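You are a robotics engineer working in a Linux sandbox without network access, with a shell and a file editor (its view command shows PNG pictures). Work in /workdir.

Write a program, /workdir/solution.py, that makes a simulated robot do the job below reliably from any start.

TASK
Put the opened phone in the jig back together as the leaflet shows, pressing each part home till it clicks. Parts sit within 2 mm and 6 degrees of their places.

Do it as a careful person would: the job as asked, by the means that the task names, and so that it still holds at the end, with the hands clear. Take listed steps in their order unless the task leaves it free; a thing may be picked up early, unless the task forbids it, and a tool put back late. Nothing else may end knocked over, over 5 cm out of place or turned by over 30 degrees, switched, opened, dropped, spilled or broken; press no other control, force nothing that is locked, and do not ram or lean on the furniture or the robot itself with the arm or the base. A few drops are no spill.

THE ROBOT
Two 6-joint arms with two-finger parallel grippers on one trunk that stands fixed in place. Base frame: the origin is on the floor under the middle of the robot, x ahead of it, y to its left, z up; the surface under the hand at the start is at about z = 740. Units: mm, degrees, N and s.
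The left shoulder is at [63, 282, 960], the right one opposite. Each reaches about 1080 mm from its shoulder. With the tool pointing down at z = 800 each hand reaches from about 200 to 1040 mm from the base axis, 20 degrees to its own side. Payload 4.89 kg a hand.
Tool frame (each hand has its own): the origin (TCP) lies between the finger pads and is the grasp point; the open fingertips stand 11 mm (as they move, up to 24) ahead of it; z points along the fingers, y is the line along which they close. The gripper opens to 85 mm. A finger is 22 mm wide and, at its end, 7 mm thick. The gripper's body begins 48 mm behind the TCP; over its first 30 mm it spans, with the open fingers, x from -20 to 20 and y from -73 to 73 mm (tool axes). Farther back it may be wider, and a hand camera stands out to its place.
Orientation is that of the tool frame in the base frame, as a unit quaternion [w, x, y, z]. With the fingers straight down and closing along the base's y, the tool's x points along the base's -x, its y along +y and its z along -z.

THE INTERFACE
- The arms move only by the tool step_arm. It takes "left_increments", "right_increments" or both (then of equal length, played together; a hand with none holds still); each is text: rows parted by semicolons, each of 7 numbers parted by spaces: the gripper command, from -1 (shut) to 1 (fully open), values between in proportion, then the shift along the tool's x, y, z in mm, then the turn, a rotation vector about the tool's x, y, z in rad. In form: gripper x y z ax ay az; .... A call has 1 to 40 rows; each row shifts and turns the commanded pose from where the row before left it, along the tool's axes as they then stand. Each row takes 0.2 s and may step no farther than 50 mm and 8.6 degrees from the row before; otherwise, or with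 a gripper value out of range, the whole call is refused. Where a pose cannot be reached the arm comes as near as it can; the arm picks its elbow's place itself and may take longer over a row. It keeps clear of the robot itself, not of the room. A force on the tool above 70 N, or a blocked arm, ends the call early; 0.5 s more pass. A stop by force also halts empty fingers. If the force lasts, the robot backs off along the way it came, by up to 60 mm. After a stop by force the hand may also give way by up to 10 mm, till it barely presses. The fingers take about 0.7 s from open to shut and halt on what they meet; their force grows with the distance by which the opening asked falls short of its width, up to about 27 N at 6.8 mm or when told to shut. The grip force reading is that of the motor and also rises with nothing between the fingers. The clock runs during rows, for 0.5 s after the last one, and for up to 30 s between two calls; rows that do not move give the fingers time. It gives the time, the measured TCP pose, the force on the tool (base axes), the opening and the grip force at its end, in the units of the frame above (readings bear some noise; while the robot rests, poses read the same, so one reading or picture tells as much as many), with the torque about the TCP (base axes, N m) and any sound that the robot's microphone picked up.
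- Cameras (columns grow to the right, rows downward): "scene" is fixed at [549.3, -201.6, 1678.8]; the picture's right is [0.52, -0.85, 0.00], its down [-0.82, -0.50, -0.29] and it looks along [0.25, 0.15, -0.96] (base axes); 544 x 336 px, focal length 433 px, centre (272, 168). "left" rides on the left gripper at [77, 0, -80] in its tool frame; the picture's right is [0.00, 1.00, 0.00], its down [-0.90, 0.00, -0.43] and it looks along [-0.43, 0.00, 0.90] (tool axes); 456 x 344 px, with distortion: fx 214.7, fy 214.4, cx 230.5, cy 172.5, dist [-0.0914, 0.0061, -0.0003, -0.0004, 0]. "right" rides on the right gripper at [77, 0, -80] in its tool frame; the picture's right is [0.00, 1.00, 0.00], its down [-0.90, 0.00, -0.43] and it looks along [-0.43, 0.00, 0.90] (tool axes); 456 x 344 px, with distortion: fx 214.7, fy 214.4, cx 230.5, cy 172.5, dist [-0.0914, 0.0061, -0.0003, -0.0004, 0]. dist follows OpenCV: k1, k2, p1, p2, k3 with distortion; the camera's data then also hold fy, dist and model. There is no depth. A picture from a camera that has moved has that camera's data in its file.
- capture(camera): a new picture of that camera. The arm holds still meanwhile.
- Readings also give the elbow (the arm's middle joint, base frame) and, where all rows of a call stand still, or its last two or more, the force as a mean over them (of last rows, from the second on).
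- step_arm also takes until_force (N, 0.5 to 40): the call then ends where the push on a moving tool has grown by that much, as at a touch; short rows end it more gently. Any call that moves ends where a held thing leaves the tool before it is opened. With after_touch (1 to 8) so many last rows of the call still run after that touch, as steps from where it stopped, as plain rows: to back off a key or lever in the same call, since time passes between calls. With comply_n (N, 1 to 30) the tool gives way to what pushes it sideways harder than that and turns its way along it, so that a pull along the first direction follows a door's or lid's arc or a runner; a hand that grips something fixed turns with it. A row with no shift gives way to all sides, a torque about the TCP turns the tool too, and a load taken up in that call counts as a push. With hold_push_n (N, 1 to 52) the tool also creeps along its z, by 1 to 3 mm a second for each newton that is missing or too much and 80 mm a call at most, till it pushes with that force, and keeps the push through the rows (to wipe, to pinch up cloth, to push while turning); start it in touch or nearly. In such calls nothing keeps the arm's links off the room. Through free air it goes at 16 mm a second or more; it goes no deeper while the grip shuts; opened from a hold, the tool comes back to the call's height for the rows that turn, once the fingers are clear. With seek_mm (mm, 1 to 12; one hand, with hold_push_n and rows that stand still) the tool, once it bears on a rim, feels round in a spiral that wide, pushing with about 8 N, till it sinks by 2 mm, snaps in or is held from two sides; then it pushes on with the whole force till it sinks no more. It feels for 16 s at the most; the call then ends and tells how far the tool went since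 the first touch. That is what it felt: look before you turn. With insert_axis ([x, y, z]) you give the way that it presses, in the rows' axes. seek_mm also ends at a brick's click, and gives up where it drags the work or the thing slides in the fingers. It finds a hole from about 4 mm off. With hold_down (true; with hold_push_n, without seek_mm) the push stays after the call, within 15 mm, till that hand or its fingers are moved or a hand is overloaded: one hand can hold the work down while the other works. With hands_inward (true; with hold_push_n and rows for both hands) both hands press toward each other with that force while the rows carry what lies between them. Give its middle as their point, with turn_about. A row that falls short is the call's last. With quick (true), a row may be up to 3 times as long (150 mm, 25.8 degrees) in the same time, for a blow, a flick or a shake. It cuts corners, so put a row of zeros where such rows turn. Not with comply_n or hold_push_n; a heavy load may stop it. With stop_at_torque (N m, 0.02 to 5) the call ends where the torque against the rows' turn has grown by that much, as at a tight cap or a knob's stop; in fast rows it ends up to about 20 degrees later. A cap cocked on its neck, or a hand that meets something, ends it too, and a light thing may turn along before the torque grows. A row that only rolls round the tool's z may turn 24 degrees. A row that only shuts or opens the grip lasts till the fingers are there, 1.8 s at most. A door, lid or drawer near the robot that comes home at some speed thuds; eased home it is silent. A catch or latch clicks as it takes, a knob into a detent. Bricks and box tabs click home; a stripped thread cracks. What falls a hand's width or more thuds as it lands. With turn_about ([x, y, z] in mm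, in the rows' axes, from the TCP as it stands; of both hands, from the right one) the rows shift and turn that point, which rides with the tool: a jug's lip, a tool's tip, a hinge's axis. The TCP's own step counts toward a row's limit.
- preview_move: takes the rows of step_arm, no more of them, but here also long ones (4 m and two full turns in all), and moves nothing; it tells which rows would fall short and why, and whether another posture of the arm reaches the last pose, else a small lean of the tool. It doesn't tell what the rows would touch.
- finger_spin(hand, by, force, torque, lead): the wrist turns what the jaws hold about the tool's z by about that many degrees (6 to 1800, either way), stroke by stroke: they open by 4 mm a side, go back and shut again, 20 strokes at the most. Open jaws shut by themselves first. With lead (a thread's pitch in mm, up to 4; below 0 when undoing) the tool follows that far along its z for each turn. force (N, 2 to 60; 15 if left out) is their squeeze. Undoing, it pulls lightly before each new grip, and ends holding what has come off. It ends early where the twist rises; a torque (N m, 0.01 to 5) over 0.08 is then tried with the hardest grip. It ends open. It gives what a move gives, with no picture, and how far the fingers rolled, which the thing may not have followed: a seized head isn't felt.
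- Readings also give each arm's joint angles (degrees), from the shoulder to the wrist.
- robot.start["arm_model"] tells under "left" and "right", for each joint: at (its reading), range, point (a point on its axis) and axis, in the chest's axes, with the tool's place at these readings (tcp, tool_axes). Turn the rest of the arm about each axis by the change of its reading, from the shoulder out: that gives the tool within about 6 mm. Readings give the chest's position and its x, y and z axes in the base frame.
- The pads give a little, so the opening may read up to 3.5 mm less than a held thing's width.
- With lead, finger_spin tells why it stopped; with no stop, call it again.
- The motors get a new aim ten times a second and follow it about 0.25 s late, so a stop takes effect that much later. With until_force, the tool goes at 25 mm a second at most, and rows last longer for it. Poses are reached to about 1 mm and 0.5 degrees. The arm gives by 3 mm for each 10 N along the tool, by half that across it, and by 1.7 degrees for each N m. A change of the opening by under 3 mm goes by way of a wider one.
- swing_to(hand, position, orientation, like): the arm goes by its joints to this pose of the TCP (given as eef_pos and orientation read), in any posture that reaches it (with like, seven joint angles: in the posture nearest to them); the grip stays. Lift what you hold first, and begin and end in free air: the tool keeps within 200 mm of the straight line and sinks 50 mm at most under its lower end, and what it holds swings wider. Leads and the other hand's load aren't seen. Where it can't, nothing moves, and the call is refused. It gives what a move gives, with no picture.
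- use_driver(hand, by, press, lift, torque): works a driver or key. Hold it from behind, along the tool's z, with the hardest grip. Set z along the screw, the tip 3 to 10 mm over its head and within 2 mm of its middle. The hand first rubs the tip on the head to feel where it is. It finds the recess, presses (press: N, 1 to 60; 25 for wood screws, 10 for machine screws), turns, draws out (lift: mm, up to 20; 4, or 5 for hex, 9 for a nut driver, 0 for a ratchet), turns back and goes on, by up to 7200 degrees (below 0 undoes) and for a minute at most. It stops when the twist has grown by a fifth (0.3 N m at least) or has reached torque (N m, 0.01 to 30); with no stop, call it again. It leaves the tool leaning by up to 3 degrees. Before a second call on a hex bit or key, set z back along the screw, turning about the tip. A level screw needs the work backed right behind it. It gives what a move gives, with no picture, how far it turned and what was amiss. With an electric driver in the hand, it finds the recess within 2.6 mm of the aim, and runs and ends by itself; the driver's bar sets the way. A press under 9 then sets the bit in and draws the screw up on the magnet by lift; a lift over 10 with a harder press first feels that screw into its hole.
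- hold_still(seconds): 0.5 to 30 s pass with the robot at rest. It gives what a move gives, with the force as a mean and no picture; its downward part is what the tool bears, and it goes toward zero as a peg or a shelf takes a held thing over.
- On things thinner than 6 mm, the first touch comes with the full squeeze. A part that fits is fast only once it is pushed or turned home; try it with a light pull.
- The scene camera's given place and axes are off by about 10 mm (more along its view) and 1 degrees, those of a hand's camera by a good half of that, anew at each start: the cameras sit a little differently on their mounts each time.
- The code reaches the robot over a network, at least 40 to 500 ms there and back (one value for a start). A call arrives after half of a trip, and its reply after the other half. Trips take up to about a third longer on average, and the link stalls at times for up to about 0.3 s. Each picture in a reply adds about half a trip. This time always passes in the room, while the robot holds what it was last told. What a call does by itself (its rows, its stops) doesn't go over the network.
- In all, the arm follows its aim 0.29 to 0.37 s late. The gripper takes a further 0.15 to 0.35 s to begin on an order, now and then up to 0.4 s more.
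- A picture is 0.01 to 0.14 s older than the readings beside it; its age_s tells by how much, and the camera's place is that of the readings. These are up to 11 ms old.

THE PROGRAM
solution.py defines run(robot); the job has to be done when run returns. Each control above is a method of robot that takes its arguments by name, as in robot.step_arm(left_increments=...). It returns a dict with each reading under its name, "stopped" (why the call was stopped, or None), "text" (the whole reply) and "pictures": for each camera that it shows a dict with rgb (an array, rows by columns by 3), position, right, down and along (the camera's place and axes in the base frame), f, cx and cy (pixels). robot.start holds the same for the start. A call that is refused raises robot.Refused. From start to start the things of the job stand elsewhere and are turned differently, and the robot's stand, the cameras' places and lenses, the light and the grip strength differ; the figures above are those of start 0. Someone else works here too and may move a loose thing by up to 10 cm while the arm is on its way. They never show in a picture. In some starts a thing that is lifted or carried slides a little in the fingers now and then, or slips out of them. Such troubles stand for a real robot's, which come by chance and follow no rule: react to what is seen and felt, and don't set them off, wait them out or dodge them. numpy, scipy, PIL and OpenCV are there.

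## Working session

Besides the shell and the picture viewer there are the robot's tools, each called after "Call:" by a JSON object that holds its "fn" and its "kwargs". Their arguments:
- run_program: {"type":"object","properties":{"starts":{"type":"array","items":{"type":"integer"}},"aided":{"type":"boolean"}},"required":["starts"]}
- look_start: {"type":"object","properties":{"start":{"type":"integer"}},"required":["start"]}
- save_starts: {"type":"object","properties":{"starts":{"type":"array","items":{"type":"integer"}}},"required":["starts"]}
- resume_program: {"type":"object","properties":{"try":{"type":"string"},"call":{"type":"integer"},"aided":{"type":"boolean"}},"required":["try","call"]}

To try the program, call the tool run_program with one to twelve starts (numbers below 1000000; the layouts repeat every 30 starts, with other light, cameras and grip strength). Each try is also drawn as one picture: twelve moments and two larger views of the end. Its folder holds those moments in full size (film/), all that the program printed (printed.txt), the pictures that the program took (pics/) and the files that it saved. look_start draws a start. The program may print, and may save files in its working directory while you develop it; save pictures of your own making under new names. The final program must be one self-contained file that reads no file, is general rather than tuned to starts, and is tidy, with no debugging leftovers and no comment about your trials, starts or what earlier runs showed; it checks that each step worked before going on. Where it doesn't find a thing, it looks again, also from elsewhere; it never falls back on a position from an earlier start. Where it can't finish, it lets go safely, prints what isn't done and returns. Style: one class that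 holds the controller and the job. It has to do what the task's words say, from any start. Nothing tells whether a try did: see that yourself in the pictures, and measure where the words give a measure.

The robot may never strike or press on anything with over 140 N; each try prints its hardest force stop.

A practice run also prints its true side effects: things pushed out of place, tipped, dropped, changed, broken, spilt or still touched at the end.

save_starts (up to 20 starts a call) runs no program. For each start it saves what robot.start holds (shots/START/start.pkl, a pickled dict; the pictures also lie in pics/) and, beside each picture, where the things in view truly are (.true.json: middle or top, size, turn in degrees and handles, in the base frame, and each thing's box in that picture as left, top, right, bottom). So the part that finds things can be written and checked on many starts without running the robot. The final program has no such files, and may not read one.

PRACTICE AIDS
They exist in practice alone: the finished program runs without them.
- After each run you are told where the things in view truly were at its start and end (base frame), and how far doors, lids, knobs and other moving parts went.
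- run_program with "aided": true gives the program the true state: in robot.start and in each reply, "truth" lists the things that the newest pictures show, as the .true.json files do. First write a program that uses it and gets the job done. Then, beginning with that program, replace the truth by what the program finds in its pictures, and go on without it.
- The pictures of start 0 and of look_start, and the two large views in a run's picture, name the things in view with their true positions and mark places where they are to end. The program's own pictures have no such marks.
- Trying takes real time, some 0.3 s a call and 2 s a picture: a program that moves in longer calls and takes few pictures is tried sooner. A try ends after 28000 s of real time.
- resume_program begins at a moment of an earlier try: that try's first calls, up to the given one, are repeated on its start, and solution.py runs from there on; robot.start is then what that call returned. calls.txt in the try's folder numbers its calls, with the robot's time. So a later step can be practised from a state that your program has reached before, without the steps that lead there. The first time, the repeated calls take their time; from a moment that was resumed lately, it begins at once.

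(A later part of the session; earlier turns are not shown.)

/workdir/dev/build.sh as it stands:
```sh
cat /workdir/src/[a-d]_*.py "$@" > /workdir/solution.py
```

```bash
cd /workdir && cat -n src/d_job.py | sed -n 300,580p
```

```text
   300	
   301	    def rests(self, part, pose):
   302	        """Whether a part lies level and as high as on its rest."""
   303	        return (abs(self.handset[2, 3] + part.rest - pose[2, 3]) < 2
   304	                and part.radius * norm(pose[:2, 2]) < 2.5)
   305	
   306	    def measure(self, part, guess):
   307	        """Measures a loose part from several sides; None if it is not there."""
   308	        self.asked[self.hand] = OPEN
   309	        views, spots = [], []
   310	        for turn in (30, -30):
   311	            view = self.view_of(part, guess, turn)
   312	            yaws = range(-12, 13, 3) if part.period else [0]
   313	            hits = [(*hit, ground) for ground in GROUNDS if view
   314	                    for hit in match(view, part.drawing, ground, guess, 14, yaws)]
   315	            if not hits:
   316	                return None
   317	            score, guess, ground = best(hits)
   318	            views.append(view)
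   319	            spots.append(guess[:3, 3])
   320	        guess = at(*crossing([view.camera[:3, 3] for view in views], spots), yaw_of(guess))
   321	        edges, spin = edges_of(part.drawing, ground), 6 if part.period else 0.01
   322	        pose, share = fit(views, edges, guess, (3, 3, 4, 12, 12, spin), (3, 2, 1.3, 0.8, 0.8))
   323	        self.note("measured", part.name, score, share, pose, 0, GROUNDS.index(ground))
   324	        if score + share < 1.22 or not -18 < pose[2, 3] - self.handset[2, 3] < 20:
   325	            return None
   326	        if self.rests(part, pose):
   327	            guess = at(*pose[:2, 3], self.handset[2, 3] + part.rest, yaw_of(pose))
   328	            return fit(views, edges, guess, (3, 3, 0.1, 0.01, 0.01, spin))[0]
   329	        views += filter(None, (self.view_of(part, pose, turn) for turn in (-70, 70)))
   330	        pose, share = fit(views, edges, pose, (3, 3, 4, 12, 12, spin))
   331	        self.note("measured", part.name, score, share, pose, 1, GROUNDS.index(ground))
   332	        return pose
   333	
   334	    def seat(self, part):
   335	        return self.handset @ self.seated.get(part.base, np.eye(4)) @ part.seat
   336	
   337	    def inspect(self, part):
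   338	        """Looks straight down on a part's seat; gives the part's pose there, or None."""
   339	        seat = self.seat(part)
   340	        self.asked[self.hand] = 0
   341	        view = self.look(seat, yaw_of(self.handset) + 90, 128 + 0.3 * part.radius, 4, -4)
   342	        hits = view and match(view, part.drawing, part.ground, seat, 5,
   343	                              range(-15, 16, 3) if part.period else [0])
   344	        if not hits:
   345	            return None
   346	        pose, share = fit([view], edges_of(part.drawing, part.ground), hits[0][1],
   347	                          (2, 2, 0.01, 0.01, 0.01, 8 if part.period else 0.01))
   348	        self.note("inspected", part.name, hits[0][0], share, pose)
   349	        return pose if hits[0][0] + share > 1 else self.measure(part, seat)
   350	
   351	    def near(self, part, pose, distance, angle):
   352	        """Whether a part lies within a distance and an angle of its seat."""
   353	        offset = inv(self.seat(part)) @ pose
   354	        return (norm(offset[:2, 3]) < distance
   355	                and abs(wrap(yaw_of(offset), part.period or 1)) < angle)
   356	
   357	    def find(self, part):
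   358	        """Measures a part where it was last seen; failing that, looks farther and farther."""
   359	        waiting = [other for other in PARTS if other.name not in self.seated]
   360	        around, farther = ([self.handset @ at(*place) for place in places]
   361	                           for places in (AROUND, FARTHER))
   362	        here = at(*self.pose()[:2, 3], self.handset[2, 3])
   363	        for parts, places, grounds in (((), (), ()), ([part], [here], GROUNDS),
   364	                                       (waiting, around, (TRAY,)),
   365	                                       ([part], around + farther, GROUNDS)):
   366	            self.survey(parts, places, grounds)
   367	            for guess in self.sightings[part.name][:3]:
   368	                way = self.plan(part, guess, False)
   369	                if way:
   370	                    self.change_to(way.hand)
   371	                    pose = self.measure(part, guess)
   372	                    if pose is not None:
   373	                        self.sightings[part.name] = [pose]
   374	                        return pose
   375	        raise RuntimeError(f"the {part.name} was not found")
   376	
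   377	    # ------------------------------------------------------------ handling a part
   378	
   379	    def plan(self, part, pose, pinch):
   380	        """The best way to take a part to its seat, or None.
   381	
   382	        Away from its rest a part is pinched, with the corners of the leant fingertips.
   383	        """
   384	        seat, outward = self.seat(part), yaw_of(self.handset) + 90
   385	        grips, spins = part.pinches if pinch else part.grips, range(0, 360, part.period or 30)
   386	        ways = []
   387	        for hand, rank, spin, flip in product(SIDE, range(len(grips)), spins, (0, 180)):
   388	            turn, width, x, y = grips[rank]
   389	            lies = pose @ at(yaw=spin)
   390	            for lean in range(20 * pinch, 41, 2):
   391	                grip = at(x, y, 0, turn + flip, lean) @ at(
   392	                    min(lean / 4, 5), 0, fingertip(width) - part.depth)
   393	                if pinch:
   394	                    grip = (at(x, y, -part.depth, turn + flip) @ at(-1, lean=lean)
   395	                            @ at(11, 0, fingertip(width)))
   396	                target = lies @ grip
   397	                away = abs(wrap(yaw_of(target) - outward))
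   398	                if (away < 125 and target[2, 0] > 0.26 * pinch - 0.01 and target[2, 2] > 0.72
   399	                        and self.reaches(hand, target) and self.reaches(hand, seat @ grip)):
   400	                    failures = sum((abs(target[:3, 1] @ old[:3, 1]) > 0.9)
   401	                                   + 0.5 * (target[:3, 0] @ old[:3, 0] > 0.9)
   402	                                   for old in self.tried if pinch)
   403	                    cost = (lean + away / 40 + 3 * rank + 4 * (hand != self.hand)
   404	                            + abs(wrap(yaw_of(lies) - yaw_of(seat))) / 60
   405	                            + 80 * abs(target[2, 1]) + 15 * failures)
   406	                    ways.append(Record(cost=cost, hand=hand, width=width, grip=grip, lies=lies))
   407	                    break
   408	        return min(ways, key=lambda way: way.cost, default=None)
   409	
   410	    def holding(self):
   411	        return -2 < self.reading("opening") - self.held.width < 2
   412	
   413	    def pick(self, part, pose, pinch):
   414	        """Takes a part and lifts it a little; tells whether it is in the fingers."""
   415	        way = self.plan(part, pose, pinch)
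   416	        if way is None:
   417	            raise RuntimeError(f"the {part.name} lies out of reach")
   418	        self.change_to(way.hand)
   419	        target = way.lies @ way.grip
   420	        self.asked[self.hand] = way.width + (6 if pinch else 7)
   421	        self.tried += [target] * pinch
   422	        touched = (not self.travel(way.lies @ at(z=9) @ way.grip)
   423	                   or self.settle(way.lies @ at(z=7) @ way.grip, 0.6 if pinch else 1)
   424	                   or self.move(target, 0.5 if pinch else 1.5, until_force=2.5)
   425	                   or self.settle(target))
   426	        if touched and (not pinch or difference(target, self.pose())[2] > part.depth + 1):
   427	            self.note("blocked", part.name, difference(target, self.pose())[:3])
   428	            self.rise(8, 4)
   429	            return not pinch and self.pick(part, pose, True)
   430	        if not pinch:
   431	            self.centre(way.width)
   432	            self.fingers(way.width + 6)
   433	            self.settle(target, 0.6)
   434	        push = {"hold_push_n": 4} if touched else {}
   435	        self.fingers(way.width + 1.3, **push)
   436	        self.fingers(way.width - SQUEEZE, **push)
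   437	        x, _, z = difference(target, self.pose())[:3]
   438	        self.held = Record(width=way.width, pose=inv(way.grip @ at(x, 0, z)))
   439	        self.note("gripped", part.name, way, np.array([x, _, z]))
   440	        return not self.rise(8, 3) and self.holding()
   441	
   442	    def centre(self, width):
   443	        """Closes the fingers lightly, which sets a part square and midway between them."""
   444	        self.fingers(width - 1.7 + STROKE)
   445	        self.fingers(width - 1.7)
   446	
   447	    def put(self, part):
   448	        """Lets the held part down into its seat; tells whether it got there."""
   449	        target = self.seat(part) @ at(z=1.6) @ inv(self.held.pose)
   450	        corners = carry(target, [(x, 0, -fingertip(self.held.width)) for x in (-11, 11)])
   451	        target = at(z=max(0, self.handset[2, 3] + part.clear - corners[:, 2].min())) @ target
   452	        if not (self.travel(at(z=5) @ target, pause=1) and self.holding()):
   453	            return False
   454	        self.note("over", part.name)
   455	        self.settle(at(z=4) @ target, 0.8)
   456	        if self.move(target, 0.5, until_force=2):
   457	            target[2, 3] = self.pose()[2, 3] + 0.6
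   458	            self.note("touched", part.name)
   459	        self.settle(target)
   460	        self.note("releasing", part.name)
   461	        self.release()
   462	        return True
   463	
   464	    def release(self):
   465	        self.fingers(self.reading("opening") + STROKE)
   466	        self.held = None
   467	        self.rise(8, 4)
   468	
   469	    def let_go(self):
   470	        """Sets down, right below the hand, whatever is still between the fingers."""
   471	        if self.held and self.holding():
   472	            self.rise(-45, 0.8, until_force=2)
   473	            self.release()
   474	        self.held = None
   475	
   476	    def touch(self, place, spot, height, stride, force):
   477	        """Brings the shut fingertips down on a spot of a part, until they bear on it."""
   478	        turn, x, y, z = spot
   479	        target = place @ at(x, y, z + fingertip(0) + height, turn)
   480	        self.asked[self.hand] = 0
   481	        if self.travel(target) and not self.settle(target, 0.8):
   482	            self.rise(-height - 2, stride, until_force=force)
   483	
   484	    def slide(self, part, pose, push):
   485	        """Draws a part that lies a little off toward its seat, under a light fingertip."""
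   486	        seat = self.seat(part)
   487	        yaw = wrap(yaw_of(pose) - yaw_of(seat), part.period or 1e-6)
   488	        lies = at(*pose[:2, 3], seat[2, 3], yaw_of(seat) + yaw)
   489	        self.touch(lies, part.presses[0], 6, 0.25, 1.2)
   490	        self.note("sliding", part.name)
   491	        self.move(seat @ inv(lies) @ self.pose(), 0.4, pause=2, sweep=1.5, hold_push_n=push)
   492	        self.note("slid", part.name)
   493	        self.rise(6, 6)
   494	
   495	    def press(self, part):
   496	        """Presses a part with the shut fingertips; tells whether it clicked."""
   497	        clicks = self.clicks()
   498	        for spot in part.presses:
   499	            self.touch(self.seat(part), spot, 4.5, 0.5, 3)
   500	            if self.clicks() == clicks:
   501	                self.send([np.zeros(6)] * 4, hold_push_n=8)
   502	            self.note("pressed", part.name)
   503	            self.rise(6, 6)
   504	            if self.clicks() > clicks:
   505	                return True
   506	        return False
   507	
   508	    def ease_home(self, part, clicks):
   509	        """Checks how a part lies in its seat, sets it right and presses it; tells if it clicked."""
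   510	        for push, distance, angle in EASING:
   511	            pose = self.inspect(part)
   512	            if pose is None or not self.near(part, pose, 7, 25):
   513	                return False
   514	            self.sightings[part.name] = [pose]
   515	            if self.clicks() > clicks or self.near(part, pose, distance, angle) and self.press(part):
   516	                return True
   517	            self.slide(part, pose, push)
   518	        return self.clicks() > clicks
   519	
   520	    def clicks(self):
   521	        return self.sounds.count("snap")
   522	
   523	    def mend(self):
   524	        """Presses the seated parts again, the last first, while one was heard to come loose."""
   525	        suspects = [part for part in PARTS if part.name in self.seated]
   526	        while self.clicks() - self.sounds.count("pop") < len(self.seated):
   527	            if not suspects:
   528	                raise RuntimeError("a part came loose and did not click home again")
   529	            self.press(suspects.pop())
   530	
   531	    def assemble(self, part):
   532	        """Lays a part in its seat, as often as that takes, and presses it home."""
   533	        self.tried, clicks = [], self.clicks()
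   534	        for attempt in range(ATTEMPTS):
   535	            pose = self.find(part)
   536	            if attempt % 2 and self.near(part, pose, 7, 25) and self.ease_home(part, clicks):
   537	                break
   538	            if not (self.pick(part, pose, not self.rests(part, pose)) and self.put(part)):
   539	                self.note("lost", part.name)
   540	                self.let_go()
   541	                self.sightings[part.name] = []
   542	                continue
   543	            self.sightings[part.name] = [self.seat(part)]
   544	            if self.ease_home(part, clicks):
   545	                break
   546	        else:
   547	            raise RuntimeError(f"the {part.name} did not click home")
   548	        pose = self.inspect(part)
   549	        pose = self.sightings[part.name][0] if pose is None else pose
   550	        self.sightings[part.name] = [pose]
   551	        self.seated[part.name] = inv(self.handset) @ pose
   552	        self.note("done", part.name, self.near(part, pose, 2, 6))
   553	        self.mend()
   554	
   555	    def run(self):
   556	        self.hand = "left"
   557	        self.park()
   558	        self.hand = "right"
   559	        try:
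   560	            self.find_handset()
   561	            self.calibrate()
   562	            self.survey(PARTS, [self.handset @ at(*place) for place in AROUND])
   563	            for part in PARTS:
   564	                self.assemble(part)
   565	        except RuntimeError as trouble:
   566	            print("Not done:", trouble)
   567	            self.let_go()
   568	        self.park()
   569	
   570	
   571	def run(robot):
   572	    PhoneAssembly(robot).run()
```

```bash
cd /workdir && for f in hooks cases chg t7 seek t8 x8 x9 sum3; do echo "=== $f"; cat dev/$f.py; done
```

```text
=== hooks


import pickle
np.set_printoptions(suppress=True, precision=2, linewidth=200)
TRUE = {'port board':'green port board','main board':'blue main board','small can':'small shield can','large can':'large shield can','camera cover':'grey camera cover','loudspeaker':'black loudspeaker','battery':'orange-tipped battery','back cover':'teal back cover'}
class Logged(PhoneAssembly):
    count=0; truth={}; tag='start'; nsound=0
    def picture(self):
        robot=self.robot; outer=self
        class Spy:
            def capture(s,**k):
                r=robot.capture(**k); outer.truth={t['name']:t for t in r.get('truth',[])}; return r
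        self.robot=Spy(); v=super().picture(); self.robot=robot
        import inspect as I
        who=[f.function for f in I.stack()[1:4] if f.function not in('look','note')][0]
        self.count+=1; name='v%03d_%s_%s'%(self.count,who,self.tag.replace(' ','_'))
        d=dict(vars(v)); d['image']=v.image.astype(np.uint8); d.update(truth=self.truth,handset=self.handset,held=self.held and vars(self.held),seated=dict(self.seated),arm=self.hand,time=self.reply['time_s'])
        pickle.dump(d,open(name+'.pkl','wb')); return v
    def assemble(self,part):
        self.tag=part.name; print('==',part.name,'t',self.reply['time_s'],'v',self.count); return super().assemble(part)
    def send(self,*a,**k):
        r=super().send(*a,**k)
        if len(self.sounds)>self.nsound: print('   HEARD',self.sounds[self.nsound:],'t',self.reply['time_s']); self.nsound=len(self.sounds)
        if r and ('until_force' not in k or 'left the tool' in self.reply['stopped']): print('   STOPPED',self.reply['stopped'])
        return r
    def rel(self,T,ref): q=inv(ref)@T; return np.r_[q[:3,3],yaw_of(q)]
    def true(self,name,ref):
        t=self.truth.get(TRUE.get(name,name))
        if not t: return 'true -'
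        return 'true %s tilt %s z %s'%(self.rel(at(*t['centre'],t['yaw']),ref)[[0,1,3]],t['tilt'],np.array(t['foot_top_z'])-753)
    def tips(self,name):
        P={p.name:p for p in PARTS}[name]; s=self.seat(P); T=self.pose()
        low=carry(T,[(x,0,-fingertip(self.reading('opening'))) for x in(-11,11)])[:,2].min()-self.handset[2,3]
        return '%s low %.1f op %.1f/%.1f'%(self.rel(T@self.held.pose,s) if self.held else self.rel(T,s)[:2],low,self.reading('opening'),self.reading('grasp_force'))
    def note(self,what,*a):
        P={p.name:p for p in PARTS}
        if what=='calibrated': print(what,self.hand,a[0][:3],np.degrees(a[0][3:6]),'sd %.2f'%a[1],a[2],a[3],'handset',self.rel(self.handset,at(742.67,-49.71,753,-45)),'t',self.reply['time_s'])
        elif what=='measured': print('  measured m%.2f q%.2f'%a[1:3],'tilt %.0f g%d'%(np.degrees(np.arccos(min(1,a[3][2,2]))),a[5]),self.rel(a[3],self.handset),self.true(a[0],a[3]))
        elif what=='inspected': print('  inspected m%.2f q%.2f'%a[1:3],self.rel(a[3],self.seat(P[a[0]]))[[0,1,3]],self.true(a[0],self.seat(P[a[0]])))
        elif what=='gripped':
            self.picture(); w=a[1]; print('  gripped',w.hand,w.width,'yaw %.0f lean %.0f'%(yaw_of(self.pose()),np.degrees(np.arccos(w.grip[2,2]))),a[2][:3],'op',self.reading('opening'),self.reading('grasp_force'),self.true(a[0],self.pose()@self.held.pose))
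        elif what=='over':
            self.picture(); print('  over',self.tips(a[0]),self.true(a[0],self.pose()@self.held.pose))
        elif what in('touched','releasing','released','pressed','squared','sliding','slid'): print('  '+what,self.tips(a[0]),'f',self.reading('ft_force'))
        elif what=='lost':
            print('  LOST at',self.rel(self.pose(),self.handset),self.reading('opening'),self.reading('grasp_force')); self.picture(); print('     ',self.true(a[0],self.handset))
        else: print('  '+what,*a)
    def survey(self,parts,places,*a):
        super().survey(parts,places,*a)
        if parts: print('  survey',len(parts),len(places),'t',self.reply['time_s'])
def guarded(f):
    def run(robot):
        import traceback,sys
        try: f(robot)
        except Exception: traceback.print_exc(file=sys.stdout)
        print('\n'*3000+'end')
    return run
run=guarded(lambda robot:Logged(robot).run())
=== cases
exec(open('/workdir/dev/rep.py').read())
def cases(pat='025'):
    for run in runs(pat):
        fs=sorted(glob.glob('/workdir/runs/%s/v*.pkl'%run)); ref=[f for f in fs if '_survey_start' in f]
        order=[]
        for f in fs:
            n=re.search(r'_again_(.*)\.pkl',f)
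            if n and n[1] not in order: order.append(n[1])
        for n in order:
            again=[f for f in fs if f.endswith('_again_%s.pkl'%n)]; close=[f for f in fs if f.endswith('_close_%s.pkl'%n)]
            first=[f for f in fs if f.endswith('_view_of_%s.pkl'%n)]
            if len(close)>=4: yield Record(run=run,name=n.replace('_',' '),ref=ref,again=again,close=close,first=first)
            ref=again
def truth(c):
    for f in c.close:
        t=tr(loadf(f),c.name)
        if t: return t
=== chg
exec(open('/workdir/dev/rep.py').read())
import time
def changes(before, after, known, grid):
    stale = np.zeros(before.image.shape[:2], np.float32)
    for outline in known:
        cv2.fillPoly(stale, [project(before, outline).astype(np.int32)], 1)
    stale = Record(**dict(vars(before), image=cv2.dilate(stale, None, iterations=5)))
    valid = in_sight(before, grid, 6) & (sample(stale, grid) < 0.5)
    old, new = (cv2.GaussianBlur(log_colour(sample(view, grid).clip(0)) @ OPPONENTS.T, (0, 0), 0.7) for view in (before, after))
    new -= np.median((new - old)[valid], 0)
    beyond = np.maximum(new - cv2.dilate(old, None), cv2.erode(old, None) - new).max(-1)
    return np.clip(beyond / 0.1 - 0.4, 0, 1) * valid
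def outline(part,pose): return carry(pose,np.insert(part.drawing[0][0],2,0,1))
if __name__=='__main__':
  ims=[]
  for run in runs('024'):
    ref=views(run,'survey','start'); H=ref[0].handset; T0={}
    for p in PARTS:
        for v in views(run,'view_of',p.name)[:2]:
            if tr(v,p.name): T0[p.name]=truepose(v,p.name)
    for k,p in enumerate(PARTS):
        S=views(run,'survey',p.name); pairs=[]
        for r in ref:
            c=[s for s in S if norm(s.camera[:3,3]-r.camera[:3,3])<4]
            if c: pairs.append((r,c[0]))
        if len(pairs)<5: continue
        known=[outline(q,T0[q.name]) for q in PARTS[:k+1] if q.name in T0]+[outline(P[n],H@s) for n,s in pairs[0][1].seated.items()]
        t0=time.time(); V=[];G=[]
        for z in range(-11,8,3):
            grid=carry(H,np.stack(np.meshgrid(np.arange(-320,320,1.5),np.arange(-200,180,1.5),[z]),-1)[:,:,0])
            raw=sum(changes(a,b,known,grid) for a,b in pairs)
            V.append(cv2.GaussianBlur(raw,(0,0),p.radius/3)); G.append(grid)
            if z==-8: show=raw
        V=np.array(V);G=np.array(G); out=[]
        T=[truepose(s,p.name) for s in S+views(run,'assemble',p.name)[:1] if tr(s,p.name)]
        for i in range(3):
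            s=np.unravel_index(V.argmax(),V.shape); out.append('%.2f %s'%(V[s],carry(inv(H),G[s]).round())); V[norm(G-G[s],axis=-1)<1.5*p.radius+5]=0
        print(run[9:],p.name,'true',rel(T[0],H)[:3].round() if T else None,*out,'%.1fs'%(time.time()-t0))
        im=cv2.cvtColor((show.clip(0,3)*85).astype(np.uint8),cv2.COLOR_GRAY2BGR); cv2.putText(im,run[9:]+p.name,(2,12),0,.45,(0,255,255),1); ims.append(im)
  ims=ims[:16]
  cv2.imwrite('tmp/a.png',np.vstack([np.hstack(ims[i:i+4]) for i in range(0,16,4)]))
=== t7
exec(open('/workdir/dev/chg.py').read().split("if __name__")[0]); exec(open('/workdir/dev/cases.py').read())
from multiprocessing import Pool
def one(c):
    p=P[c.name]; ref=[loadf(f) for f in c.ref]; new=[loadf(f) for f in c.again]; H=ref[0].handset; t=truth(c)
    T0=[truepose(loadf(f),c.name) for f in c.first if tr(loadf(f),c.name)]
    if not t or not T0: return None
    V=[];G=[]
    for z in range(-11,8,3):
        grid=carry(H,np.stack(np.meshgrid(np.arange(-320,320,1.5),np.arange(-200,180,1.5),[z]),-1)[:,:,0])
        V.append(cv2.GaussianBlur(sum(changes(a,b,[outline(p,T0[0])],grid) for a,b in zip(ref,new)),(0,0),p.radius/3)); G.append(grid)
    V=np.array(V);G=np.array(G); out=[]
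    for i in range(3):
        s=np.unravel_index(V.argmax(),V.shape); out.append((V[s],G[s])); V[norm(G-G[s],axis=-1)<1.5*p.radius+5]=0
    return c.run,c.name,t,out,norm(T0[0][:2,3]-t['centre'][:2])
if __name__=='__main__':
    with Pool(8) as pool: R=[r for r in pool.map(one,list(cases())) if r]
    pickle.dump(R,open('tmp/peaks.pkl','wb')); print(R[5][2])
    for name in P:
        print('%-12s'%name,' '.join('[t%d %.1f/%.1f d%.0f z%+.0f%s]'%(t['tilt'],o[0][0],o[1][0],norm(o[0][1][:2]-t['centre'][:2]),o[0][1][2]-t['centre'][2],' home' if m<P[name].radius*1.5 else '') for r,n,t,o,m in R if n==name))
=== seek
exec(open('/workdir/dev/cases.py').read())
from scipy.fft import fft2, ifft2
import time
TILTS=[at(yaw=d)@at(lean=t)@at(yaw=-d) for t,n in ((0,1),(13,6),(26,12),(40,12)) for d in np.arange(n)*360/n]
def ridges(rgb,floor):
    x,y=np.split(slopes(rgb,0.8),2)
    doubled=((x+1j*y)**2).sum(0)
    return (doubled/(np.sqrt(abs(doubled))+floor)**2).astype(np.complex64)
def seek(views,drawings,centre,span,floor=0.02):
    radius=radius_of(drawings[0]); pixel=max(0.65,radius/14)
    steps=np.arange(-(span+radius)//pixel-3,(span+radius)//pixel+4)*pixel
    flat=np.stack(np.meshgrid(steps,steps,[0]),-1)[:,:,0]; shape=[next_fast_len(len(steps))]*2
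    yaws=np.arange(0,360,8.0); W=[]
    for d in drawings:
        for yaw in yaws:
            w=ridges(render(d,(255,0,255) ,yaw,pixel),0.05); pad=np.zeros(shape,np.complex64); pad[:w.shape[0],:w.shape[1]]=w/abs(w).sum()
            W.append(fft2(np.roll(pad,(-(w.shape[0]//2),-(w.shape[1]//2)),(0,1))).conj())
    W=np.array(W); inside=norm(flat,axis=-1)<span
    soft=[Record(**dict(vars(v),image=cv2.GaussianBlur(v.image,(0,0),max(0.01,0.45*pixel*v.lens[0]/norm(v.camera[:3,3]-centre[:3,3])-0.4)))) for v in views]
    hits=[[] for d in drawings]
    for tilt in TILTS:
        if radius*np.sqrt(1-tilt[2,2]**2)>32: continue
        for z in np.arange(-13,13,2.5*pixel):
            plane=centre@tilt@at(z=z); grid=carry(plane,flat)
            seen=[in_sight(v,grid,3) for v in views]
            found=sum(ridges(sample(v,grid),floor)*s for v,s in zip(soft,seen))/np.maximum(sum(seen),2).astype(np.float32)
            sc=ifft2(fft2(found,shape)*W).real[:,:len(steps),:len(steps)][:,inside].reshape(len(drawings),len(yaws),-1)
            for k in range(len(drawings)):
                i,j=np.unravel_index(sc[k].argmax(),sc[k].shape); hits[k].append((sc[k,i,j],plane@at(*flat[inside][j],yaws[i])))
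    return [sorted(h,key=lambda h:-h[0])[:12] for h in hits]
def back_of(d): return [(o[::-1]*(1,-1),h,c,w) for k,(o,h,c,w) in enumerate(d) if k==0 or c is None]
def tilt_of(T): return np.degrees(np.arccos(min(1,T[2,2])))
def one(c):
    t=truth(c)
    if not t: return None
    p=P[c.name]; vs=[loadf(f) for f in c.close]; rng=np.random.default_rng(1)
    centre=at(*(t['centre'][:2]+rng.normal(size=2)*(2+p.radius/8)),750)
    t0=time.time(); H=seek(vs[:4],[p.drawing,back_of(p.drawing)],centre,10+0.4*p.radius)
    return c,t,H,time.time()-t0
if __name__=='__main__':
    from multiprocessing import Pool
    C=list(cases()); C=C[:int(sys.argv[1])] if len(sys.argv)>1 else C
    with Pool(2) as pool: R=[r for r in pool.map(one,C,1) if r]
    pickle.dump(R,open('tmp/seek.pkl','wb'))
    for name in P:
        print('%-12s'%name,' '.join('[t%d/%.0f %.2f/%.2f d%.0f]'%(t['tilt'],tilt_of(H[t['tilt']>90][0][1]),H[0][0][0],H[1][0][0],norm(H[t['tilt']>90][0][1][:3,3]-t['centre'])) for c,t,H,dt in R if c.name==name))
    print(np.mean([r[3] for r in R]),np.max([r[3] for r in R]))
=== t8
exec(open('/workdir/dev/seek.py').read().split("if __name__")[0])
def refine(r):
    c,t,H,dt=r; p=P[c.name]; vs=[loadf(f) for f in c.close][:NV]; out=[]
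    marks=edges_of([(*p.drawing[0][:3],None)]+[d for d in p.drawing[1:] if d[2]],None)
    for face,d in enumerate((p.drawing,back_of(p.drawing))):
        E=edges_of(d,None); L=[]
        for s,g in sorted(H[face],key=lambda h:-h[0]+0.3*(1-h[1][2,2]))[:4]:
            pose,q=fit(vs,E,g,(3,3,4,12,12,6),(*np.geomspace(1.5+p.radius/9,1.3,4),0.8,0.8))
            L.append((s+q-0.3*(1-pose[2,2]),s,q,pose))
        _,s,q,pose=max(L,key=lambda l:l[0]); out.append((s,q,pose))
    m=fit(vs,marks,out[0][2],(.3,.3,.3,1,1,1),(0.8,))[1]
    return c,t,out,m
NV=4
if __name__=='__main__':
    from multiprocessing import Pool
    with Pool(2) as pool: R=pool.map(refine,pickle.load(open('tmp/seek.pkl','rb')))
    for name in P:
        o=[]
        for c,t,out,m in R:
            if c.name!=name: continue
            s,q,T=out[t['tilt']>90]; y=wrap(yaw_of(T)-t['yaw'],P[name].period or 1e-6)
            o.append('[t%d/%.0f %.1f m%.1f d%.0f%s]'%(t['tilt'],tilt_of(T),s+q,m,norm(T[:2,3]-t['centre'][:2]),' y%.0f'%y if abs(y)>5 and t['tilt']<40 else ''))
        print('%-12s'%name,*o)
=== x8
class Y(Logged):
    rng=None; dropping=False; done=(); faked=0
    def send(self,steps,openings=None,**k):
        if self.dropping and len(steps)>=3 and norm(steps[0][:2])>8:
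            self.dropping=False; i=int(self.rng.integers(0,len(steps))); a=self.asked[self.hand]
            steps=(list(steps)+[np.zeros(6)]*3)[:i+3]; print('  DROP %d'%i)
            super().send(steps,[a]*i+[a+10]*3); self.fingers(a); return True
        return super().send(steps,openings,**k)
    def put(self,part):
        if part.name not in self.done: self.done+=(part.name,); self.dropping=True
        try: return super().put(part)
        finally: self.dropping=False
    def assemble(self,part):
        try: super().assemble(part)
        except RuntimeError as e:
            print('  GAVE UP',e); self.let_go()
            self.seated[part.name]=inv(self.handset)@self.seat(part)
            while self.clicks()-self.sounds.count('pop')<len(self.seated): self.sounds.append('snap'); self.nsound+=1
            if part.name=='main board':
                for p in PARTS:
                    if p.base: self.skip+=(p.name,)
    skip=()
    def find(self,part):
        if part.name in self.skip: raise RuntimeError('skipped')
        return super().find(part)
def run(robot):
    j=Y(robot); j.rng=np.random.default_rng(int(abs(robot.start['left_eef_pos'][0])*10)); j.run()
run=guarded(run)
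ATTEMPTS=7
=== x9
class Y(Logged):
    rng=None; dropping=False
    def send(self,steps,openings=None,**k):
        if self.dropping and len(steps)>=3 and norm(steps[0][:2])>8:
            self.dropping=False; i=int(self.rng.integers(0,max(1,len(steps)-1))); a=self.asked[self.hand]
            steps=(list(steps)+[np.zeros(6)]*3)[:i+3]; print('  DROP %d'%i)
            super().send(steps,[a]*i+[a+10]*3); return True
        return super().send(steps,openings,**k)
    def again(self):
        self.asked[self.hand]=OPEN; T={}
        for p in AROUND:
            self.look(self.handset@at(*p),yaw_of(self.handset)+90,215,12); T.update(self.truth)
        return T
    def close(self,part,pose):
        for turn,angle in ((30,24),(-30,24),(-80,24),(80,24),(0,2)):
            self.look(pose,self.bearing(self.hand,pose)+turn,max(135,2.4*part.radius),angle)
    def peek(self,pose): self.look(pose,yaw_of(self.handset)+90,135,16)
    def run(self):
        self.hand='left'; self.park(); self.hand='right'; self.find_handset(); self.calibrate()
        self.survey(PARTS,[self.handset@at(*p) for p in AROUND])
        for k in self.rng.permutation(12).tolist()+[12]:
            part=PARTS[k]; self.tag=part.name; print('==',part.name,'t',self.reply['time_s'])
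            pose=self.measure(part,self.sightings[part.name][0])
            if pose is None or not self.rests(part,pose) or self.plan(part,pose,False).hand!='right' or not self.pick(part,pose,False): print('  skip'); self.let_go(); self.again(); continue
            self.dropping=True; self.put(part); self.dropping=False; self.held=None
            here=at(*self.pose()[:2,3],748); self.asked[self.hand]=OPEN
            self.peek(here); T=dict(self.truth); T.update(self.again()); t=T.get(TRUE.get(part.name,part.name))
            print('  true',t and (self.rel(at(*t['centre'],t['yaw']),self.handset),t['tilt']))
            if t: self.close(part,at(*(t['centre']+self.rng.normal(size=3)*(1+part.radius/10))))
def run(robot):
    j=Y(robot); j.rng=np.random.default_rng(int(abs(robot.start['left_eef_pos'][0])*10)+1); j.run()
run=guarded(run)
=== sum3
"""drop runs: one line per part"""
import sys,re,glob
D={}
for d in sorted(sum((glob.glob('/workdir/runs/%s*'%a) for a in sys.argv[1].split(',')),[])):
    txt='\n'.join(l.rstrip() for l in open(d+'/printed.txt') if l.strip()); blocks=re.split(r'\n(?===)',txt)
    if 'Traceback' in txt: print(d,txt[txt.index('Traceback'):][-500:])
    for b in blocks[1:]:
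        ls=b.split('\n'); name=ls[0][3:].split(' t ')[0]; o=[]; first=None; began=False
        for l in ls[1:]:
            l=l.strip(); w=l.split()[0]; N=[[float(x) for x in g.split()] for g in re.findall(r'\[([-\d\. e+]*)\]',l)]; t=re.findall(r'tilt (\d+)',l)
            if w=='DROP': began=True
            if not began and w!='GAVE': continue
            if w=='true':
                s='(%.0f,%.0f,%.0f t%s z%.0f)'%(*N[0],t[0],N[1][0]) if N else '(?)'
                if s!=first: o.append(s)
                first=s
            elif w=='inspected': o.append('i')
            elif w=='HEARD': o.append(l[7:l.index(']')].replace("'",'').replace('snap','*'))
            elif w=='slid': o.append('S')
            elif w=='pressed': o.append('P')
            elif w=='measured': o.append('m' if sum(map(float,re.findall(r'[mq](-?\d\.\d+)',l)))>1.22 else '.')
            elif w=='gripped': o.append('G')
            elif w=='blocked': o.append('B')
            elif w=='survey': o.append('/')
            elif w=='over': o.append('>' + (t[-1] if t and int(t[-1])>4 else ''))
            elif w=='GAVE': o.append(' FAIL '+l.split()[-1])
            elif w in('STOPPED','Not','turned'): o.append(w)
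            elif w=='done': o.append(' OFF' if 'False' in l else ' ok')
        D.setdefault(name,[]).append('  %-3s'%d.split('start')[-1]+re.sub(r'm+','m',re.sub(r'[./]{4,}','~',''.join(o))))
n=f=0
for k,v in D.items():
    n+=len(v); f+=sum('FAIL' in x or 'OFF' in x for x in v)
    if len(sys.argv)<3 or k in sys.argv[2:] or sys.argv[2]=='bad':
        print(k); print('\n'.join(x for x in v if len(sys.argv)<3 or sys.argv[2]!='bad' or not x.endswith(' ok')))
print(f,'of',n)
```

```bash
cd /workdir && sh dev/build.sh && python3 -c "import solution" && wc -l solution.py && cat dev/rep.py && cat dev/sum2.py && cat dev/vl.py dev/v.py dev/blk.sh; df -h /workdir | tail -1
```

```text
899 solution.py
"""offline replay helpers"""
import sys,glob,pickle,re
exec(''.join(open(f).read() for f in sorted(glob.glob('/workdir/src/[a-d]_*.py'))))
np.set_printoptions(suppress=True,precision=2,linewidth=190)
TRUE = {'port board':'green port board','main board':'blue main board','small can':'small shield can','large can':'large shield can','camera cover':'grey camera cover','loudspeaker':'black loudspeaker','battery':'orange-tipped battery','back cover':'teal back cover'}
P={p.name:p for p in PARTS}
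def loadf(f):
    v=Record(**pickle.load(open(f,'rb'))); v.image=v.image.astype(np.float32); v.file=f; return v
def load(run,n): return loadf(glob.glob('/workdir/runs/%s/v%03d_*.pkl'%(run,n))[0])
def views(run,who,name): return [loadf(f) for f in sorted(glob.glob('/workdir/runs/%s/v*_%s_%s.pkl'%(run,who,name.replace(' ','_'))))]
def tr(v,name): return v.truth.get(TRUE.get(name,name))
def truepose(v,name,z=None):
    t=tr(v,name); return t and at(t['centre'][0],t['centre'][1],t['foot_top_z'][1] if z is None else z,t['yaw'])
def rel(T,ref): q=inv(ref)@T; return np.r_[q[:3,3],yaw_of(q)]
def runs(*pats): return sorted(d.split('/')[-1] for p in pats for d in glob.glob('/workdir/runs/%s*'%p))
def patchshare(vs,part,ground,pose):
    E=edges_of(part.drawing,ground); T=[trace(v,E,pose,0.8) for v in vs]; out=[]
    for k in np.unique(E.patch):
        m=E.patch==k; out.append('%d:%.0f/%.0f'%(k,sum((t.weight*(t.found&(abs(t.offset)<.45)))[m].sum() for t in T),sum((t.weight*t.usable)[m].sum() for t in T)))
    return ' '.join(out)
def overlay(v,part,ground,pose,half=60,sc=5,gain=1):
    E=edges_of(part.drawing,ground); t=trace(v,E,pose,1.3)
    u,w=np.round(project(v,pose[:3,3])); im=cv2.getRectSubPix(v.image,(2*half,2*half),(u+.5,w+.5))
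    im=np.ascontiguousarray(np.clip(gain*cv2.resize(im,None,fx=sc,fy=sc,interpolation=cv2.INTER_CUBIC),0,255)[...,::-1].astype(np.uint8))
    px=(project(v,carry(pose,E.points+(t.offset*t.found)[:,None]*E.normals))-(u-half+1,w-half+1)+.5)*sc
    for p,f,us,o in zip(px,t.found,t.usable,t.offset):
        if us: cv2.circle(im,tuple(map(int,p)),1,(0,255,0) if f and abs(o)<.45 else (0,255,255) if f else (0,0,255),-1)
    return im
"""one line per part: the sequence of true poses"""
import sys,re,glob
D={}
for d in sorted(sum((glob.glob('/workdir/runs/%s*'%a) for a in sys.argv[1].split(',')),[])):
    txt='\n'.join(l.rstrip() for l in open(d+'/printed.txt') if l.strip()); blocks=re.split(r'\n(?===)',txt)
    if 'Traceback' in txt: print(d,txt[txt.index('Traceback'):][-700:])
    for b in blocks[1:]:
        ls=b.split('\n'); name=ls[0][3:].split(' t ')[0]; o=[]
        for l in ls[1:]:
            l=l.strip(); w=l.split()[0]; N=[[float(x) for x in g.split()] for g in re.findall(r'\[([-\d\. e+]*)\]',l)]; t=re.findall(r'tilt (\d+)',l)
            if w=='INJECT': o.append('inj(%.1f,%.1f,%.0f)'%(N[0][0],N[0][1],N[0][3]))
            elif w=='inspected':
                y=(N[1][2]+45)%90-45 if len(N)>1 else 0
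                o.append('[%.1f,%.1f,%s%s]'%(N[0][0],N[0][1],'%.0f/%.0f'%(N[0][2],y) if name!='coin motor' else '',' t'+t[-1] if t and int(t[-1])>2 else ''))
            elif w=='HEARD': o.append(l[7:l.index(']')].replace("'",''))
            elif w=='slid': o.append('S')
            elif w=='squared': o.append('Q')
            elif w=='pressed': o.append('P')
            elif w=='touched': o.append('T')
            elif w=='measured': o.append('m')
            elif w=='gripped': o.append('G%s'%(re.search(r'lean (\d+)',l)[1] if 'lean 0' not in l else ''))
            elif w=='over': o.append('t'+t[-1] if t and int(t[-1])>4 else '')
            elif w in('LOST','STOPPED','blocked','GAVE','Not','survey','DROP','turned'): o.append(w if w!='DROP' else l)
            elif w=='done' and 'False' in l: o.append('OFF')
        D.setdefault(name,[]).append('  %-4s'%d.split('start')[-1]+' '.join(x for x in o if x))
for k,v in D.items():
    if len(sys.argv)<3 or k in sys.argv[2:]: print(k); print('\n'.join(v))
"""best logged view of a lost part:  vl.py run:part ..."""
exec(open('/workdir/dev/rep.py').read())
ims=[]
for a in sys.argv[2:]:
    run,name=a.split(':'); fs=sorted(glob.glob('/workdir/runs/%s/v*_%s.pkl'%(run,name.replace(' ','_'))))
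    fs=fs[[i for i,f in enumerate(fs) if '_assemble_' in f][0]:]; vs=[loadf(f) for f in fs]
    best=None
    for v in vs:
        T=truepose(v,name)
        if T is None or not in_sight(v,T[:3,3],6): continue
        d=norm(v.camera[:3,3]-T[:3,3])**2/(v.camera[2,3]-T[2,3])
        if best is None or d<best[0]: best=d,v,T
    if best is None: print(a,'none'); continue
    d,v,T=best; h=int(max(22,1.5*P[name].radius*215/d)); u,w=project(v,T[:3,3])
    im=cv2.resize(cv2.getRectSubPix(v.image,(2*h,2*h),(round(u)+.5,round(w)+.5)),(300,300),interpolation=cv2.INTER_CUBIC)[...,::-1]
    im=np.ascontiguousarray((255*(np.clip(im,0,255)/255.)**0.85).astype(np.uint8)); cv2.putText(im,'%s %s t%d d%d'%(run[9:],name,tr(v,name)['tilt'],d),(2,12),0,0.45,(0,255,255),1); ims.append(im)
cols=int(sys.argv[1])
while len(ims)%cols: ims.append(ims[0]*0)
cv2.imwrite('/workdir/tmp/a.png',np.vstack([np.hstack(ims[i:i+cols]) for i in range(0,len(ims),cols)]))
"""v.py run_dir x0,x1,y0,y1,scale,cols  n n n ...   (crop of logged views);  crop 'p:NAME,half,scale,cols' centres on the true part"""
import sys,glob,pickle
exec(open('/workdir/dev/off.py').read())
TRUE = {'port board':'green port board','main board':'blue main board','small can':'small shield can','large can':'large shield can','camera cover':'grey camera cover','loudspeaker':'black loudspeaker','battery':'orange-tipped battery','back cover':'teal back cover'}
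def load(run,n):
    f=glob.glob('/workdir/runs/%s/v%03d_*.pkl'%(run,n))[0]
    v=Record(**pickle.load(open(f,'rb'))); v.image=v.image.astype(np.float32); v.file=f; return v
def truepose(v,name):
    t=v.truth.get(TRUE.get(name,name))
    return t and at(t['centre'][0],t['centre'][1],t['foot_top_z'][1],t['yaw'])
if __name__=='__main__':
    run=sys.argv[1]; spec=sys.argv[2]; ims=[]
    for n in sys.argv[3:]:
        if ':' in n: run,n=n.split(':')
        v=load(run,int(n))
        if spec.startswith('p:'):
            name,h,sc,cols=spec[2:].split(','); h,sc,cols=int(h),int(sc),int(cols)
            u,w=project(v,truepose(v,name)[:3,3]); im=cv2.getRectSubPix(v.image,(2*h,2*h),(round(u)+.5,round(w)+.5))
        else:
            x0,x1,y0,y1,sc,cols=[int(a) for a in spec.split(',')]; im=v.image[y0:y1,x0:x1]
        im=cv2.resize(im,None,fx=sc,fy=sc,interpolation=cv2.INTER_CUBIC)[...,::-1]
        im=np.ascontiguousarray((255*(np.clip(im,0,255)/255.)**0.75).astype(np.uint8)); cv2.putText(im,run[-7:]+' '+v.file.split('/')[-1][:-4],(2,12),0,0.42,(0,255,255),1); ims.append(im)
    while len(ims)%cols: ims.append(ims[0]*0)
    cv2.imwrite('/workdir/tmp/a.png',np.vstack([np.hstack(ims[i:i+cols]) for i in range(0,len(ims),cols)]))
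awk -v p="== $2" 'index($0,"== ")==1{f=(index($0,p)==1)} f&&NF' /workdir/runs/$1/printed.txt | sed -n '/DROP/,$p' | grep -v "^  survey\|^  LOST" | tr -s ' ' | cut -c1-150 | head -${3:-14}
/dev/vda        252G  7.2G   74G   9% /
```

Call:
{"fn": "run_program", "kwargs": {"starts": [37,30,31,32,33,34]}}

```text
start 37: the program ran to its end; ended at 824 s after 469 calls; force stops 0; side effects: none; picture: runs/026_start37/film.png
truly, at the start (base frame, mm): earpiece middle [625.0, 100.0, 755.0], turned -43.0 degrees; green port board middle [946.0, -189.0, 755.0], turned -45.0 degrees; blue main board middle [511.0, 74.0, 754.0], turned 47.0 degrees; large shield can middle [539.0, 2.0, 753.0], turned -43.0 degrees; small shield can middle [580.0, 49.0, 753.0], turned -43.0 degrees; large camera middle [622.0, 187.0, 755.0], turned -43.0 degrees; sim card middle [1005.0, -133.0, 753.0], turned -45.0 degrees; grey camera cover middle [573.0, 143.0, 752.0], turned -43.0 degrees; black loudspeaker middle [904.0, -147.0, 753.0], turned -45.0 degrees; orange-tipped battery middle [867.0, -227.0, 756.0], turned 135.0 degrees; teal back cover middle [864.0, 14.0, 758.0], turned -50.0 degrees; blue parts rest middle [570.0, 99.0, 746.0], turned -43.0 degrees; open handset middle [742.0, -50.0, 754.0], turned -45.0 degrees; blue parts rest middle [864.0, 14.0, 749.0], turned -50.0 degrees
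truly, at the end (base frame, mm): earpiece middle [699.0, -6.0, 755.0], turned -45.0 degrees; green port board middle [778.0, -96.0, 755.0], turned -43.0 degrees; blue main board middle [739.0, -45.0, 754.0], turned -45.0 degrees; large shield can middle [738.0, -22.0, 755.0], turned -44.0 degrees; small shield can middle [698.0, -30.0, 755.0], turned -45.0 degrees; large camera middle [711.0, -18.0, 756.0], turned 46.0 degrees; grey camera cover middle [706.0, -13.0, 757.0], turned -45.0 degrees; black loudspeaker middle [783.0, -90.0, 757.0], turned -44.0 degrees; orange-tipped battery middle [751.0, -69.0, 756.0], turned -45.0 degrees; teal back cover middle [743.0, -49.0, 758.0], turned -45.0 degrees

start 30: the program ran to its end; ended at 877 s after 561 calls; force stops 0; side effects: none; picture: runs/026_start30/film.png
truly, at the start (base frame, mm): earpiece middle [708.0, 107.0, 755.0], turned -47.0 degrees; small camera middle [745.0, 147.0, 755.0], turned -47.0 degrees; green port board middle [933.0, -166.0, 755.0], turned -43.0 degrees; blue main board middle [592.0, 90.0, 754.0], turned 43.0 degrees; large shield can middle [615.0, 16.0, 753.0], turned -47.0 degrees; small shield can middle [659.0, 59.0, 753.0], turned -47.0 degrees; large camera middle [711.0, 195.0, 755.0], turned -47.0 degrees; sim card middle [991.0, -108.0, 753.0], turned -43.0 degrees; grey camera cover middle [659.0, 154.0, 752.0], turned -47.0 degrees; black loudspeaker middle [890.0, -125.0, 753.0], turned -43.0 degrees; orange-tipped battery middle [855.0, -206.0, 756.0], turned 137.0 degrees; teal back cover middle [840.0, 30.0, 758.0], turned -36.0 degrees; open handset middle [742.0, -50.0, 754.0], turned -45.0 degrees; blue parts rest middle [913.0, -144.0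, 746.0], turned -43.0 degrees; blue parts rest middle [653.0, 111.0, 746.0], turned -47.0 degrees; charger board middle [967.0, -313.0, 757.0], turned -45.0 degrees
truly, at the end (base frame, mm): earpiece middle [699.0, -7.0, 755.0], turned -45.0 degrees; green port board middle [777.0, -96.0, 755.0], turned -46.0 degrees; blue main board middle [738.0, -46.0, 754.0], turned -45.0 degrees; large shield can middle [737.0, -22.0, 755.0], turned -44.0 degrees; small shield can middle [698.0, -31.0, 755.0], turned -44.0 degrees; large camera middle [710.0, -18.0, 756.0], turned -134.0 degrees; sim card middle [716.0, -44.0, 755.0], turned -44.0 degrees; grey camera cover middle [706.0, -13.0, 757.0], turned -45.0 degrees; black loudspeaker middle [783.0, -91.0, 757.0], turned -45.0 degrees; orange-tipped battery middle [751.0, -69.0, 756.0], turned -45.0 degrees; teal back cover middle [742.0, -50.0, 758.0], turned -45.0 degrees

start 31: the program ran to its end; ended at 857 s after 492 calls; force stops 0; side effects: none; picture: runs/026_start31/film.png
truly, at the start (base frame, mm): green port board middle [899.0, -220.0, 755.0], turned -44.0 degrees; blue main board middle [517.0, 57.0, 754.0], turned 62.0 degrees; large shield can middle [564.0, -5.0, 753.0], turned -28.0 degrees; small shield can middle [591.0, 51.0, 753.0], turned -28.0 degrees; large camera middle [594.0, 196.0, 755.0], turned -28.0 degrees; sim card middle [958.0, -163.0, 753.0], turned -44.0 degrees; grey camera cover middle [558.0, 140.0, 752.0], turned -28.0 degrees; black loudspeaker middle [856.0, -178.0, 753.0], turned -44.0 degrees; orange-tipped battery middle [819.0, -259.0, 756.0], turned 136.0 degrees; teal back cover middle [847.0, 16.0, 758.0], turned -44.0 degrees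; blue parts rest middle [567.0, 97.0, 746.0], turned -28.0 degrees; open handset middle [742.0, -50.0, 754.0], turned -45.0 degrees
truly, at the end (base frame, mm): green port board middle [777.0, -96.0, 755.0], turned -45.0 degrees; blue main board middle [738.0, -46.0, 754.0], turned -45.0 degrees; large shield can middle [737.0, -22.0, 755.0], turned -44.0 degrees; small shield can middle [698.0, -31.0, 755.0], turned -44.0 degrees; large camera middle [710.0, -18.0, 756.0], turned 45.0 degrees; grey camera cover middle [706.0, -13.0, 757.0], turned -44.0 degrees; black loudspeaker middle [783.0, -91.0, 757.0], turned -44.0 degrees; orange-tipped battery middle [751.0, -69.0, 756.0], turned -45.0 degrees; teal back cover middle [742.0, -50.0, 758.0], turned -45.0 degrees

start 32: the program ran to its end; ended at 836 s after 515 calls; force stops 0; side effects: none; picture: runs/026_start32/film.png
truly, at the start (base frame, mm): earpiece middle [615.0, 88.0, 755.0], turned -67.0 degrees; green port board middle [943.0, -195.0, 755.0], turned -42.0 degrees; blue main board middle [501.0, 111.0, 754.0], turned 23.0 degrees; large shield can middle [497.0, 33.0, 753.0], turned -67.0 degrees; small shield can middle [553.0, 59.0, 753.0], turned -67.0 degrees; large camera middle [648.0, 169.0, 755.0], turned -67.0 degrees; sim card middle [1000.0, -135.0, 753.0], turned -42.0 degrees; grey camera cover middle [585.0, 149.0, 752.0], turned -67.0 degrees; black loudspeaker middle [899.0, -154.0, 753.0], turned -42.0 degrees; orange-tipped battery middle [866.0, -236.0, 756.0], turned 138.0 degrees; teal back cover middle [855.0, 4.0, 758.0], turned -52.0 degrees; blue parts rest middle [565.0, 110.0, 746.0], turned -67.0 degrees; open handset middle [742.0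, -50.0, 754.0], turned -45.0 degrees
truly, at the end (base frame, mm): earpiece middle [700.0, -6.0, 755.0], turned -45.0 degrees; green port board middle [778.0, -96.0, 755.0], turned -43.0 degrees; blue main board middle [739.0, -45.0, 754.0], turned -45.0 degrees; large shield can middle [738.0, -22.0, 755.0], turned -44.0 degrees; small shield can middle [698.0, -30.0, 755.0], turned -45.0 degrees; large camera middle [711.0, -17.0, 756.0], turned -135.0 degrees; grey camera cover middle [706.0, -13.0, 757.0], turned -45.0 degrees; black loudspeaker middle [784.0, -90.0, 757.0], turned -45.0 degrees; orange-tipped battery middle [752.0, -69.0, 756.0], turned -45.0 degrees; teal back cover middle [743.0, -49.0, 758.0], turned -45.0 degrees

start 33: the program ran to its end; ended at 788 s after 489 calls; force stops 0; side effects: none; picture: runs/026_start33/film.png
truly, at the start (base frame, mm): earpiece middle [640.0, 119.0, 755.0], turned -38.0 degrees; green port board middle [907.0, -208.0, 755.0], turned -32.0 degrees; blue main board middle [528.0, 83.0, 754.0], turned 52.0 degrees; large shield can middle [563.0, 14.0, 753.0], turned -38.0 degrees; small shield can middle [599.0, 64.0, 753.0], turned -38.0 degrees; large camera middle [629.0, 206.0, 755.0], turned -38.0 degrees; sim card middle [952.0, -140.0, 753.0], turned -32.0 degrees; grey camera cover middle [583.0, 158.0, 752.0], turned -38.0 degrees; black loudspeaker middle [856.0, -176.0, 753.0], turned -32.0 degrees; orange-tipped battery middle [837.0, -263.0, 756.0], turned 148.0 degrees; teal back cover middle [789.0, 63.0, 758.0], turned -38.0 degrees; blue parts rest middle [585.0, 114.0, 746.0], turned -38.0 degrees; blue parts rest middle [789.0, 63.0, 749.0], turned -38.0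 degrees; open handset middle [742.0, -50.0, 754.0], turned -45.0 degrees
truly, at the end (base frame, mm): earpiece middle [699.0, -6.0, 755.0], turned -45.0 degrees; green port board middle [777.0, -96.0, 755.0], turned -46.0 degrees; blue main board middle [738.0, -46.0, 754.0], turned -45.0 degrees; large shield can middle [737.0, -22.0, 755.0], turned -45.0 degrees; small shield can middle [698.0, -30.0, 755.0], turned -45.0 degrees; large camera middle [711.0, -18.0, 756.0], turned 45.0 degrees; grey camera cover middle [706.0, -13.0, 757.0], turned -45.0 degrees; black loudspeaker middle [783.0, -90.0, 757.0], turned -45.0 degrees; orange-tipped battery middle [751.0, -69.0, 756.0], turned -45.0 degrees; teal back cover middle [742.0, -49.0, 758.0], turned -45.0 degrees

start 34: the program ran to its end; ended at 822 s after 505 calls; force stops 0; side effects: none; picture: runs/026_start34/film.png
truly, at the start (base frame, mm): earpiece middle [650.0, 111.0, 755.0], turned -60.0 degrees; green port board middle [942.0, -193.0, 755.0], turned -53.0 degrees; blue main board middle [533.0, 119.0, 754.0], turned 30.0 degrees; large shield can middle [540.0, 42.0, 753.0], turned -60.0 degrees; small shield can middle [592.0, 75.0, 753.0], turned -60.0 degrees; large camera middle [672.0, 196.0, 755.0], turned -60.0 degrees; sim card middle [1009.0, -145.0, 753.0], turned -53.0 degrees; grey camera cover middle [612.0, 168.0, 752.0], turned -60.0 degrees; black loudspeaker middle [906.0, -145.0, 753.0], turned -53.0 degrees; orange-tipped battery middle [857.0, -218.0, 756.0], turned 127.0 degrees; teal back cover middle [830.0, 51.0, 758.0], turned -41.0 degrees; blue parts rest middle [597.0, 126.0, 746.0], turned -60.0 degrees; open handset middle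 [742.0, -50.0, 754.0], turned -45.0 degrees; blue parts rest middle [830.0, 51.0, 749.0], turned -41.0 degrees
truly, at the end (base frame, mm): earpiece middle [699.0, -7.0, 755.0], turned -45.0 degrees; green port board middle [777.0, -96.0, 755.0], turned -45.0 degrees; blue main board middle [738.0, -46.0, 754.0], turned -45.0 degrees; large shield can middle [737.0, -22.0, 755.0], turned -44.0 degrees; small shield can middle [698.0, -31.0, 755.0], turned -45.0 degrees; large camera middle [710.0, -18.0, 756.0], turned -135.0 degrees; grey camera cover middle [706.0, -13.0, 757.0], turned -45.0 degrees; black loudspeaker middle [783.0, -91.0, 757.0], turned -45.0 degrees; orange-tipped battery middle [751.0, -69.0, 756.0], turned -45.0 degrees; teal back cover middle [742.0, -50.0, 758.0], turned -45.0 degrees
```

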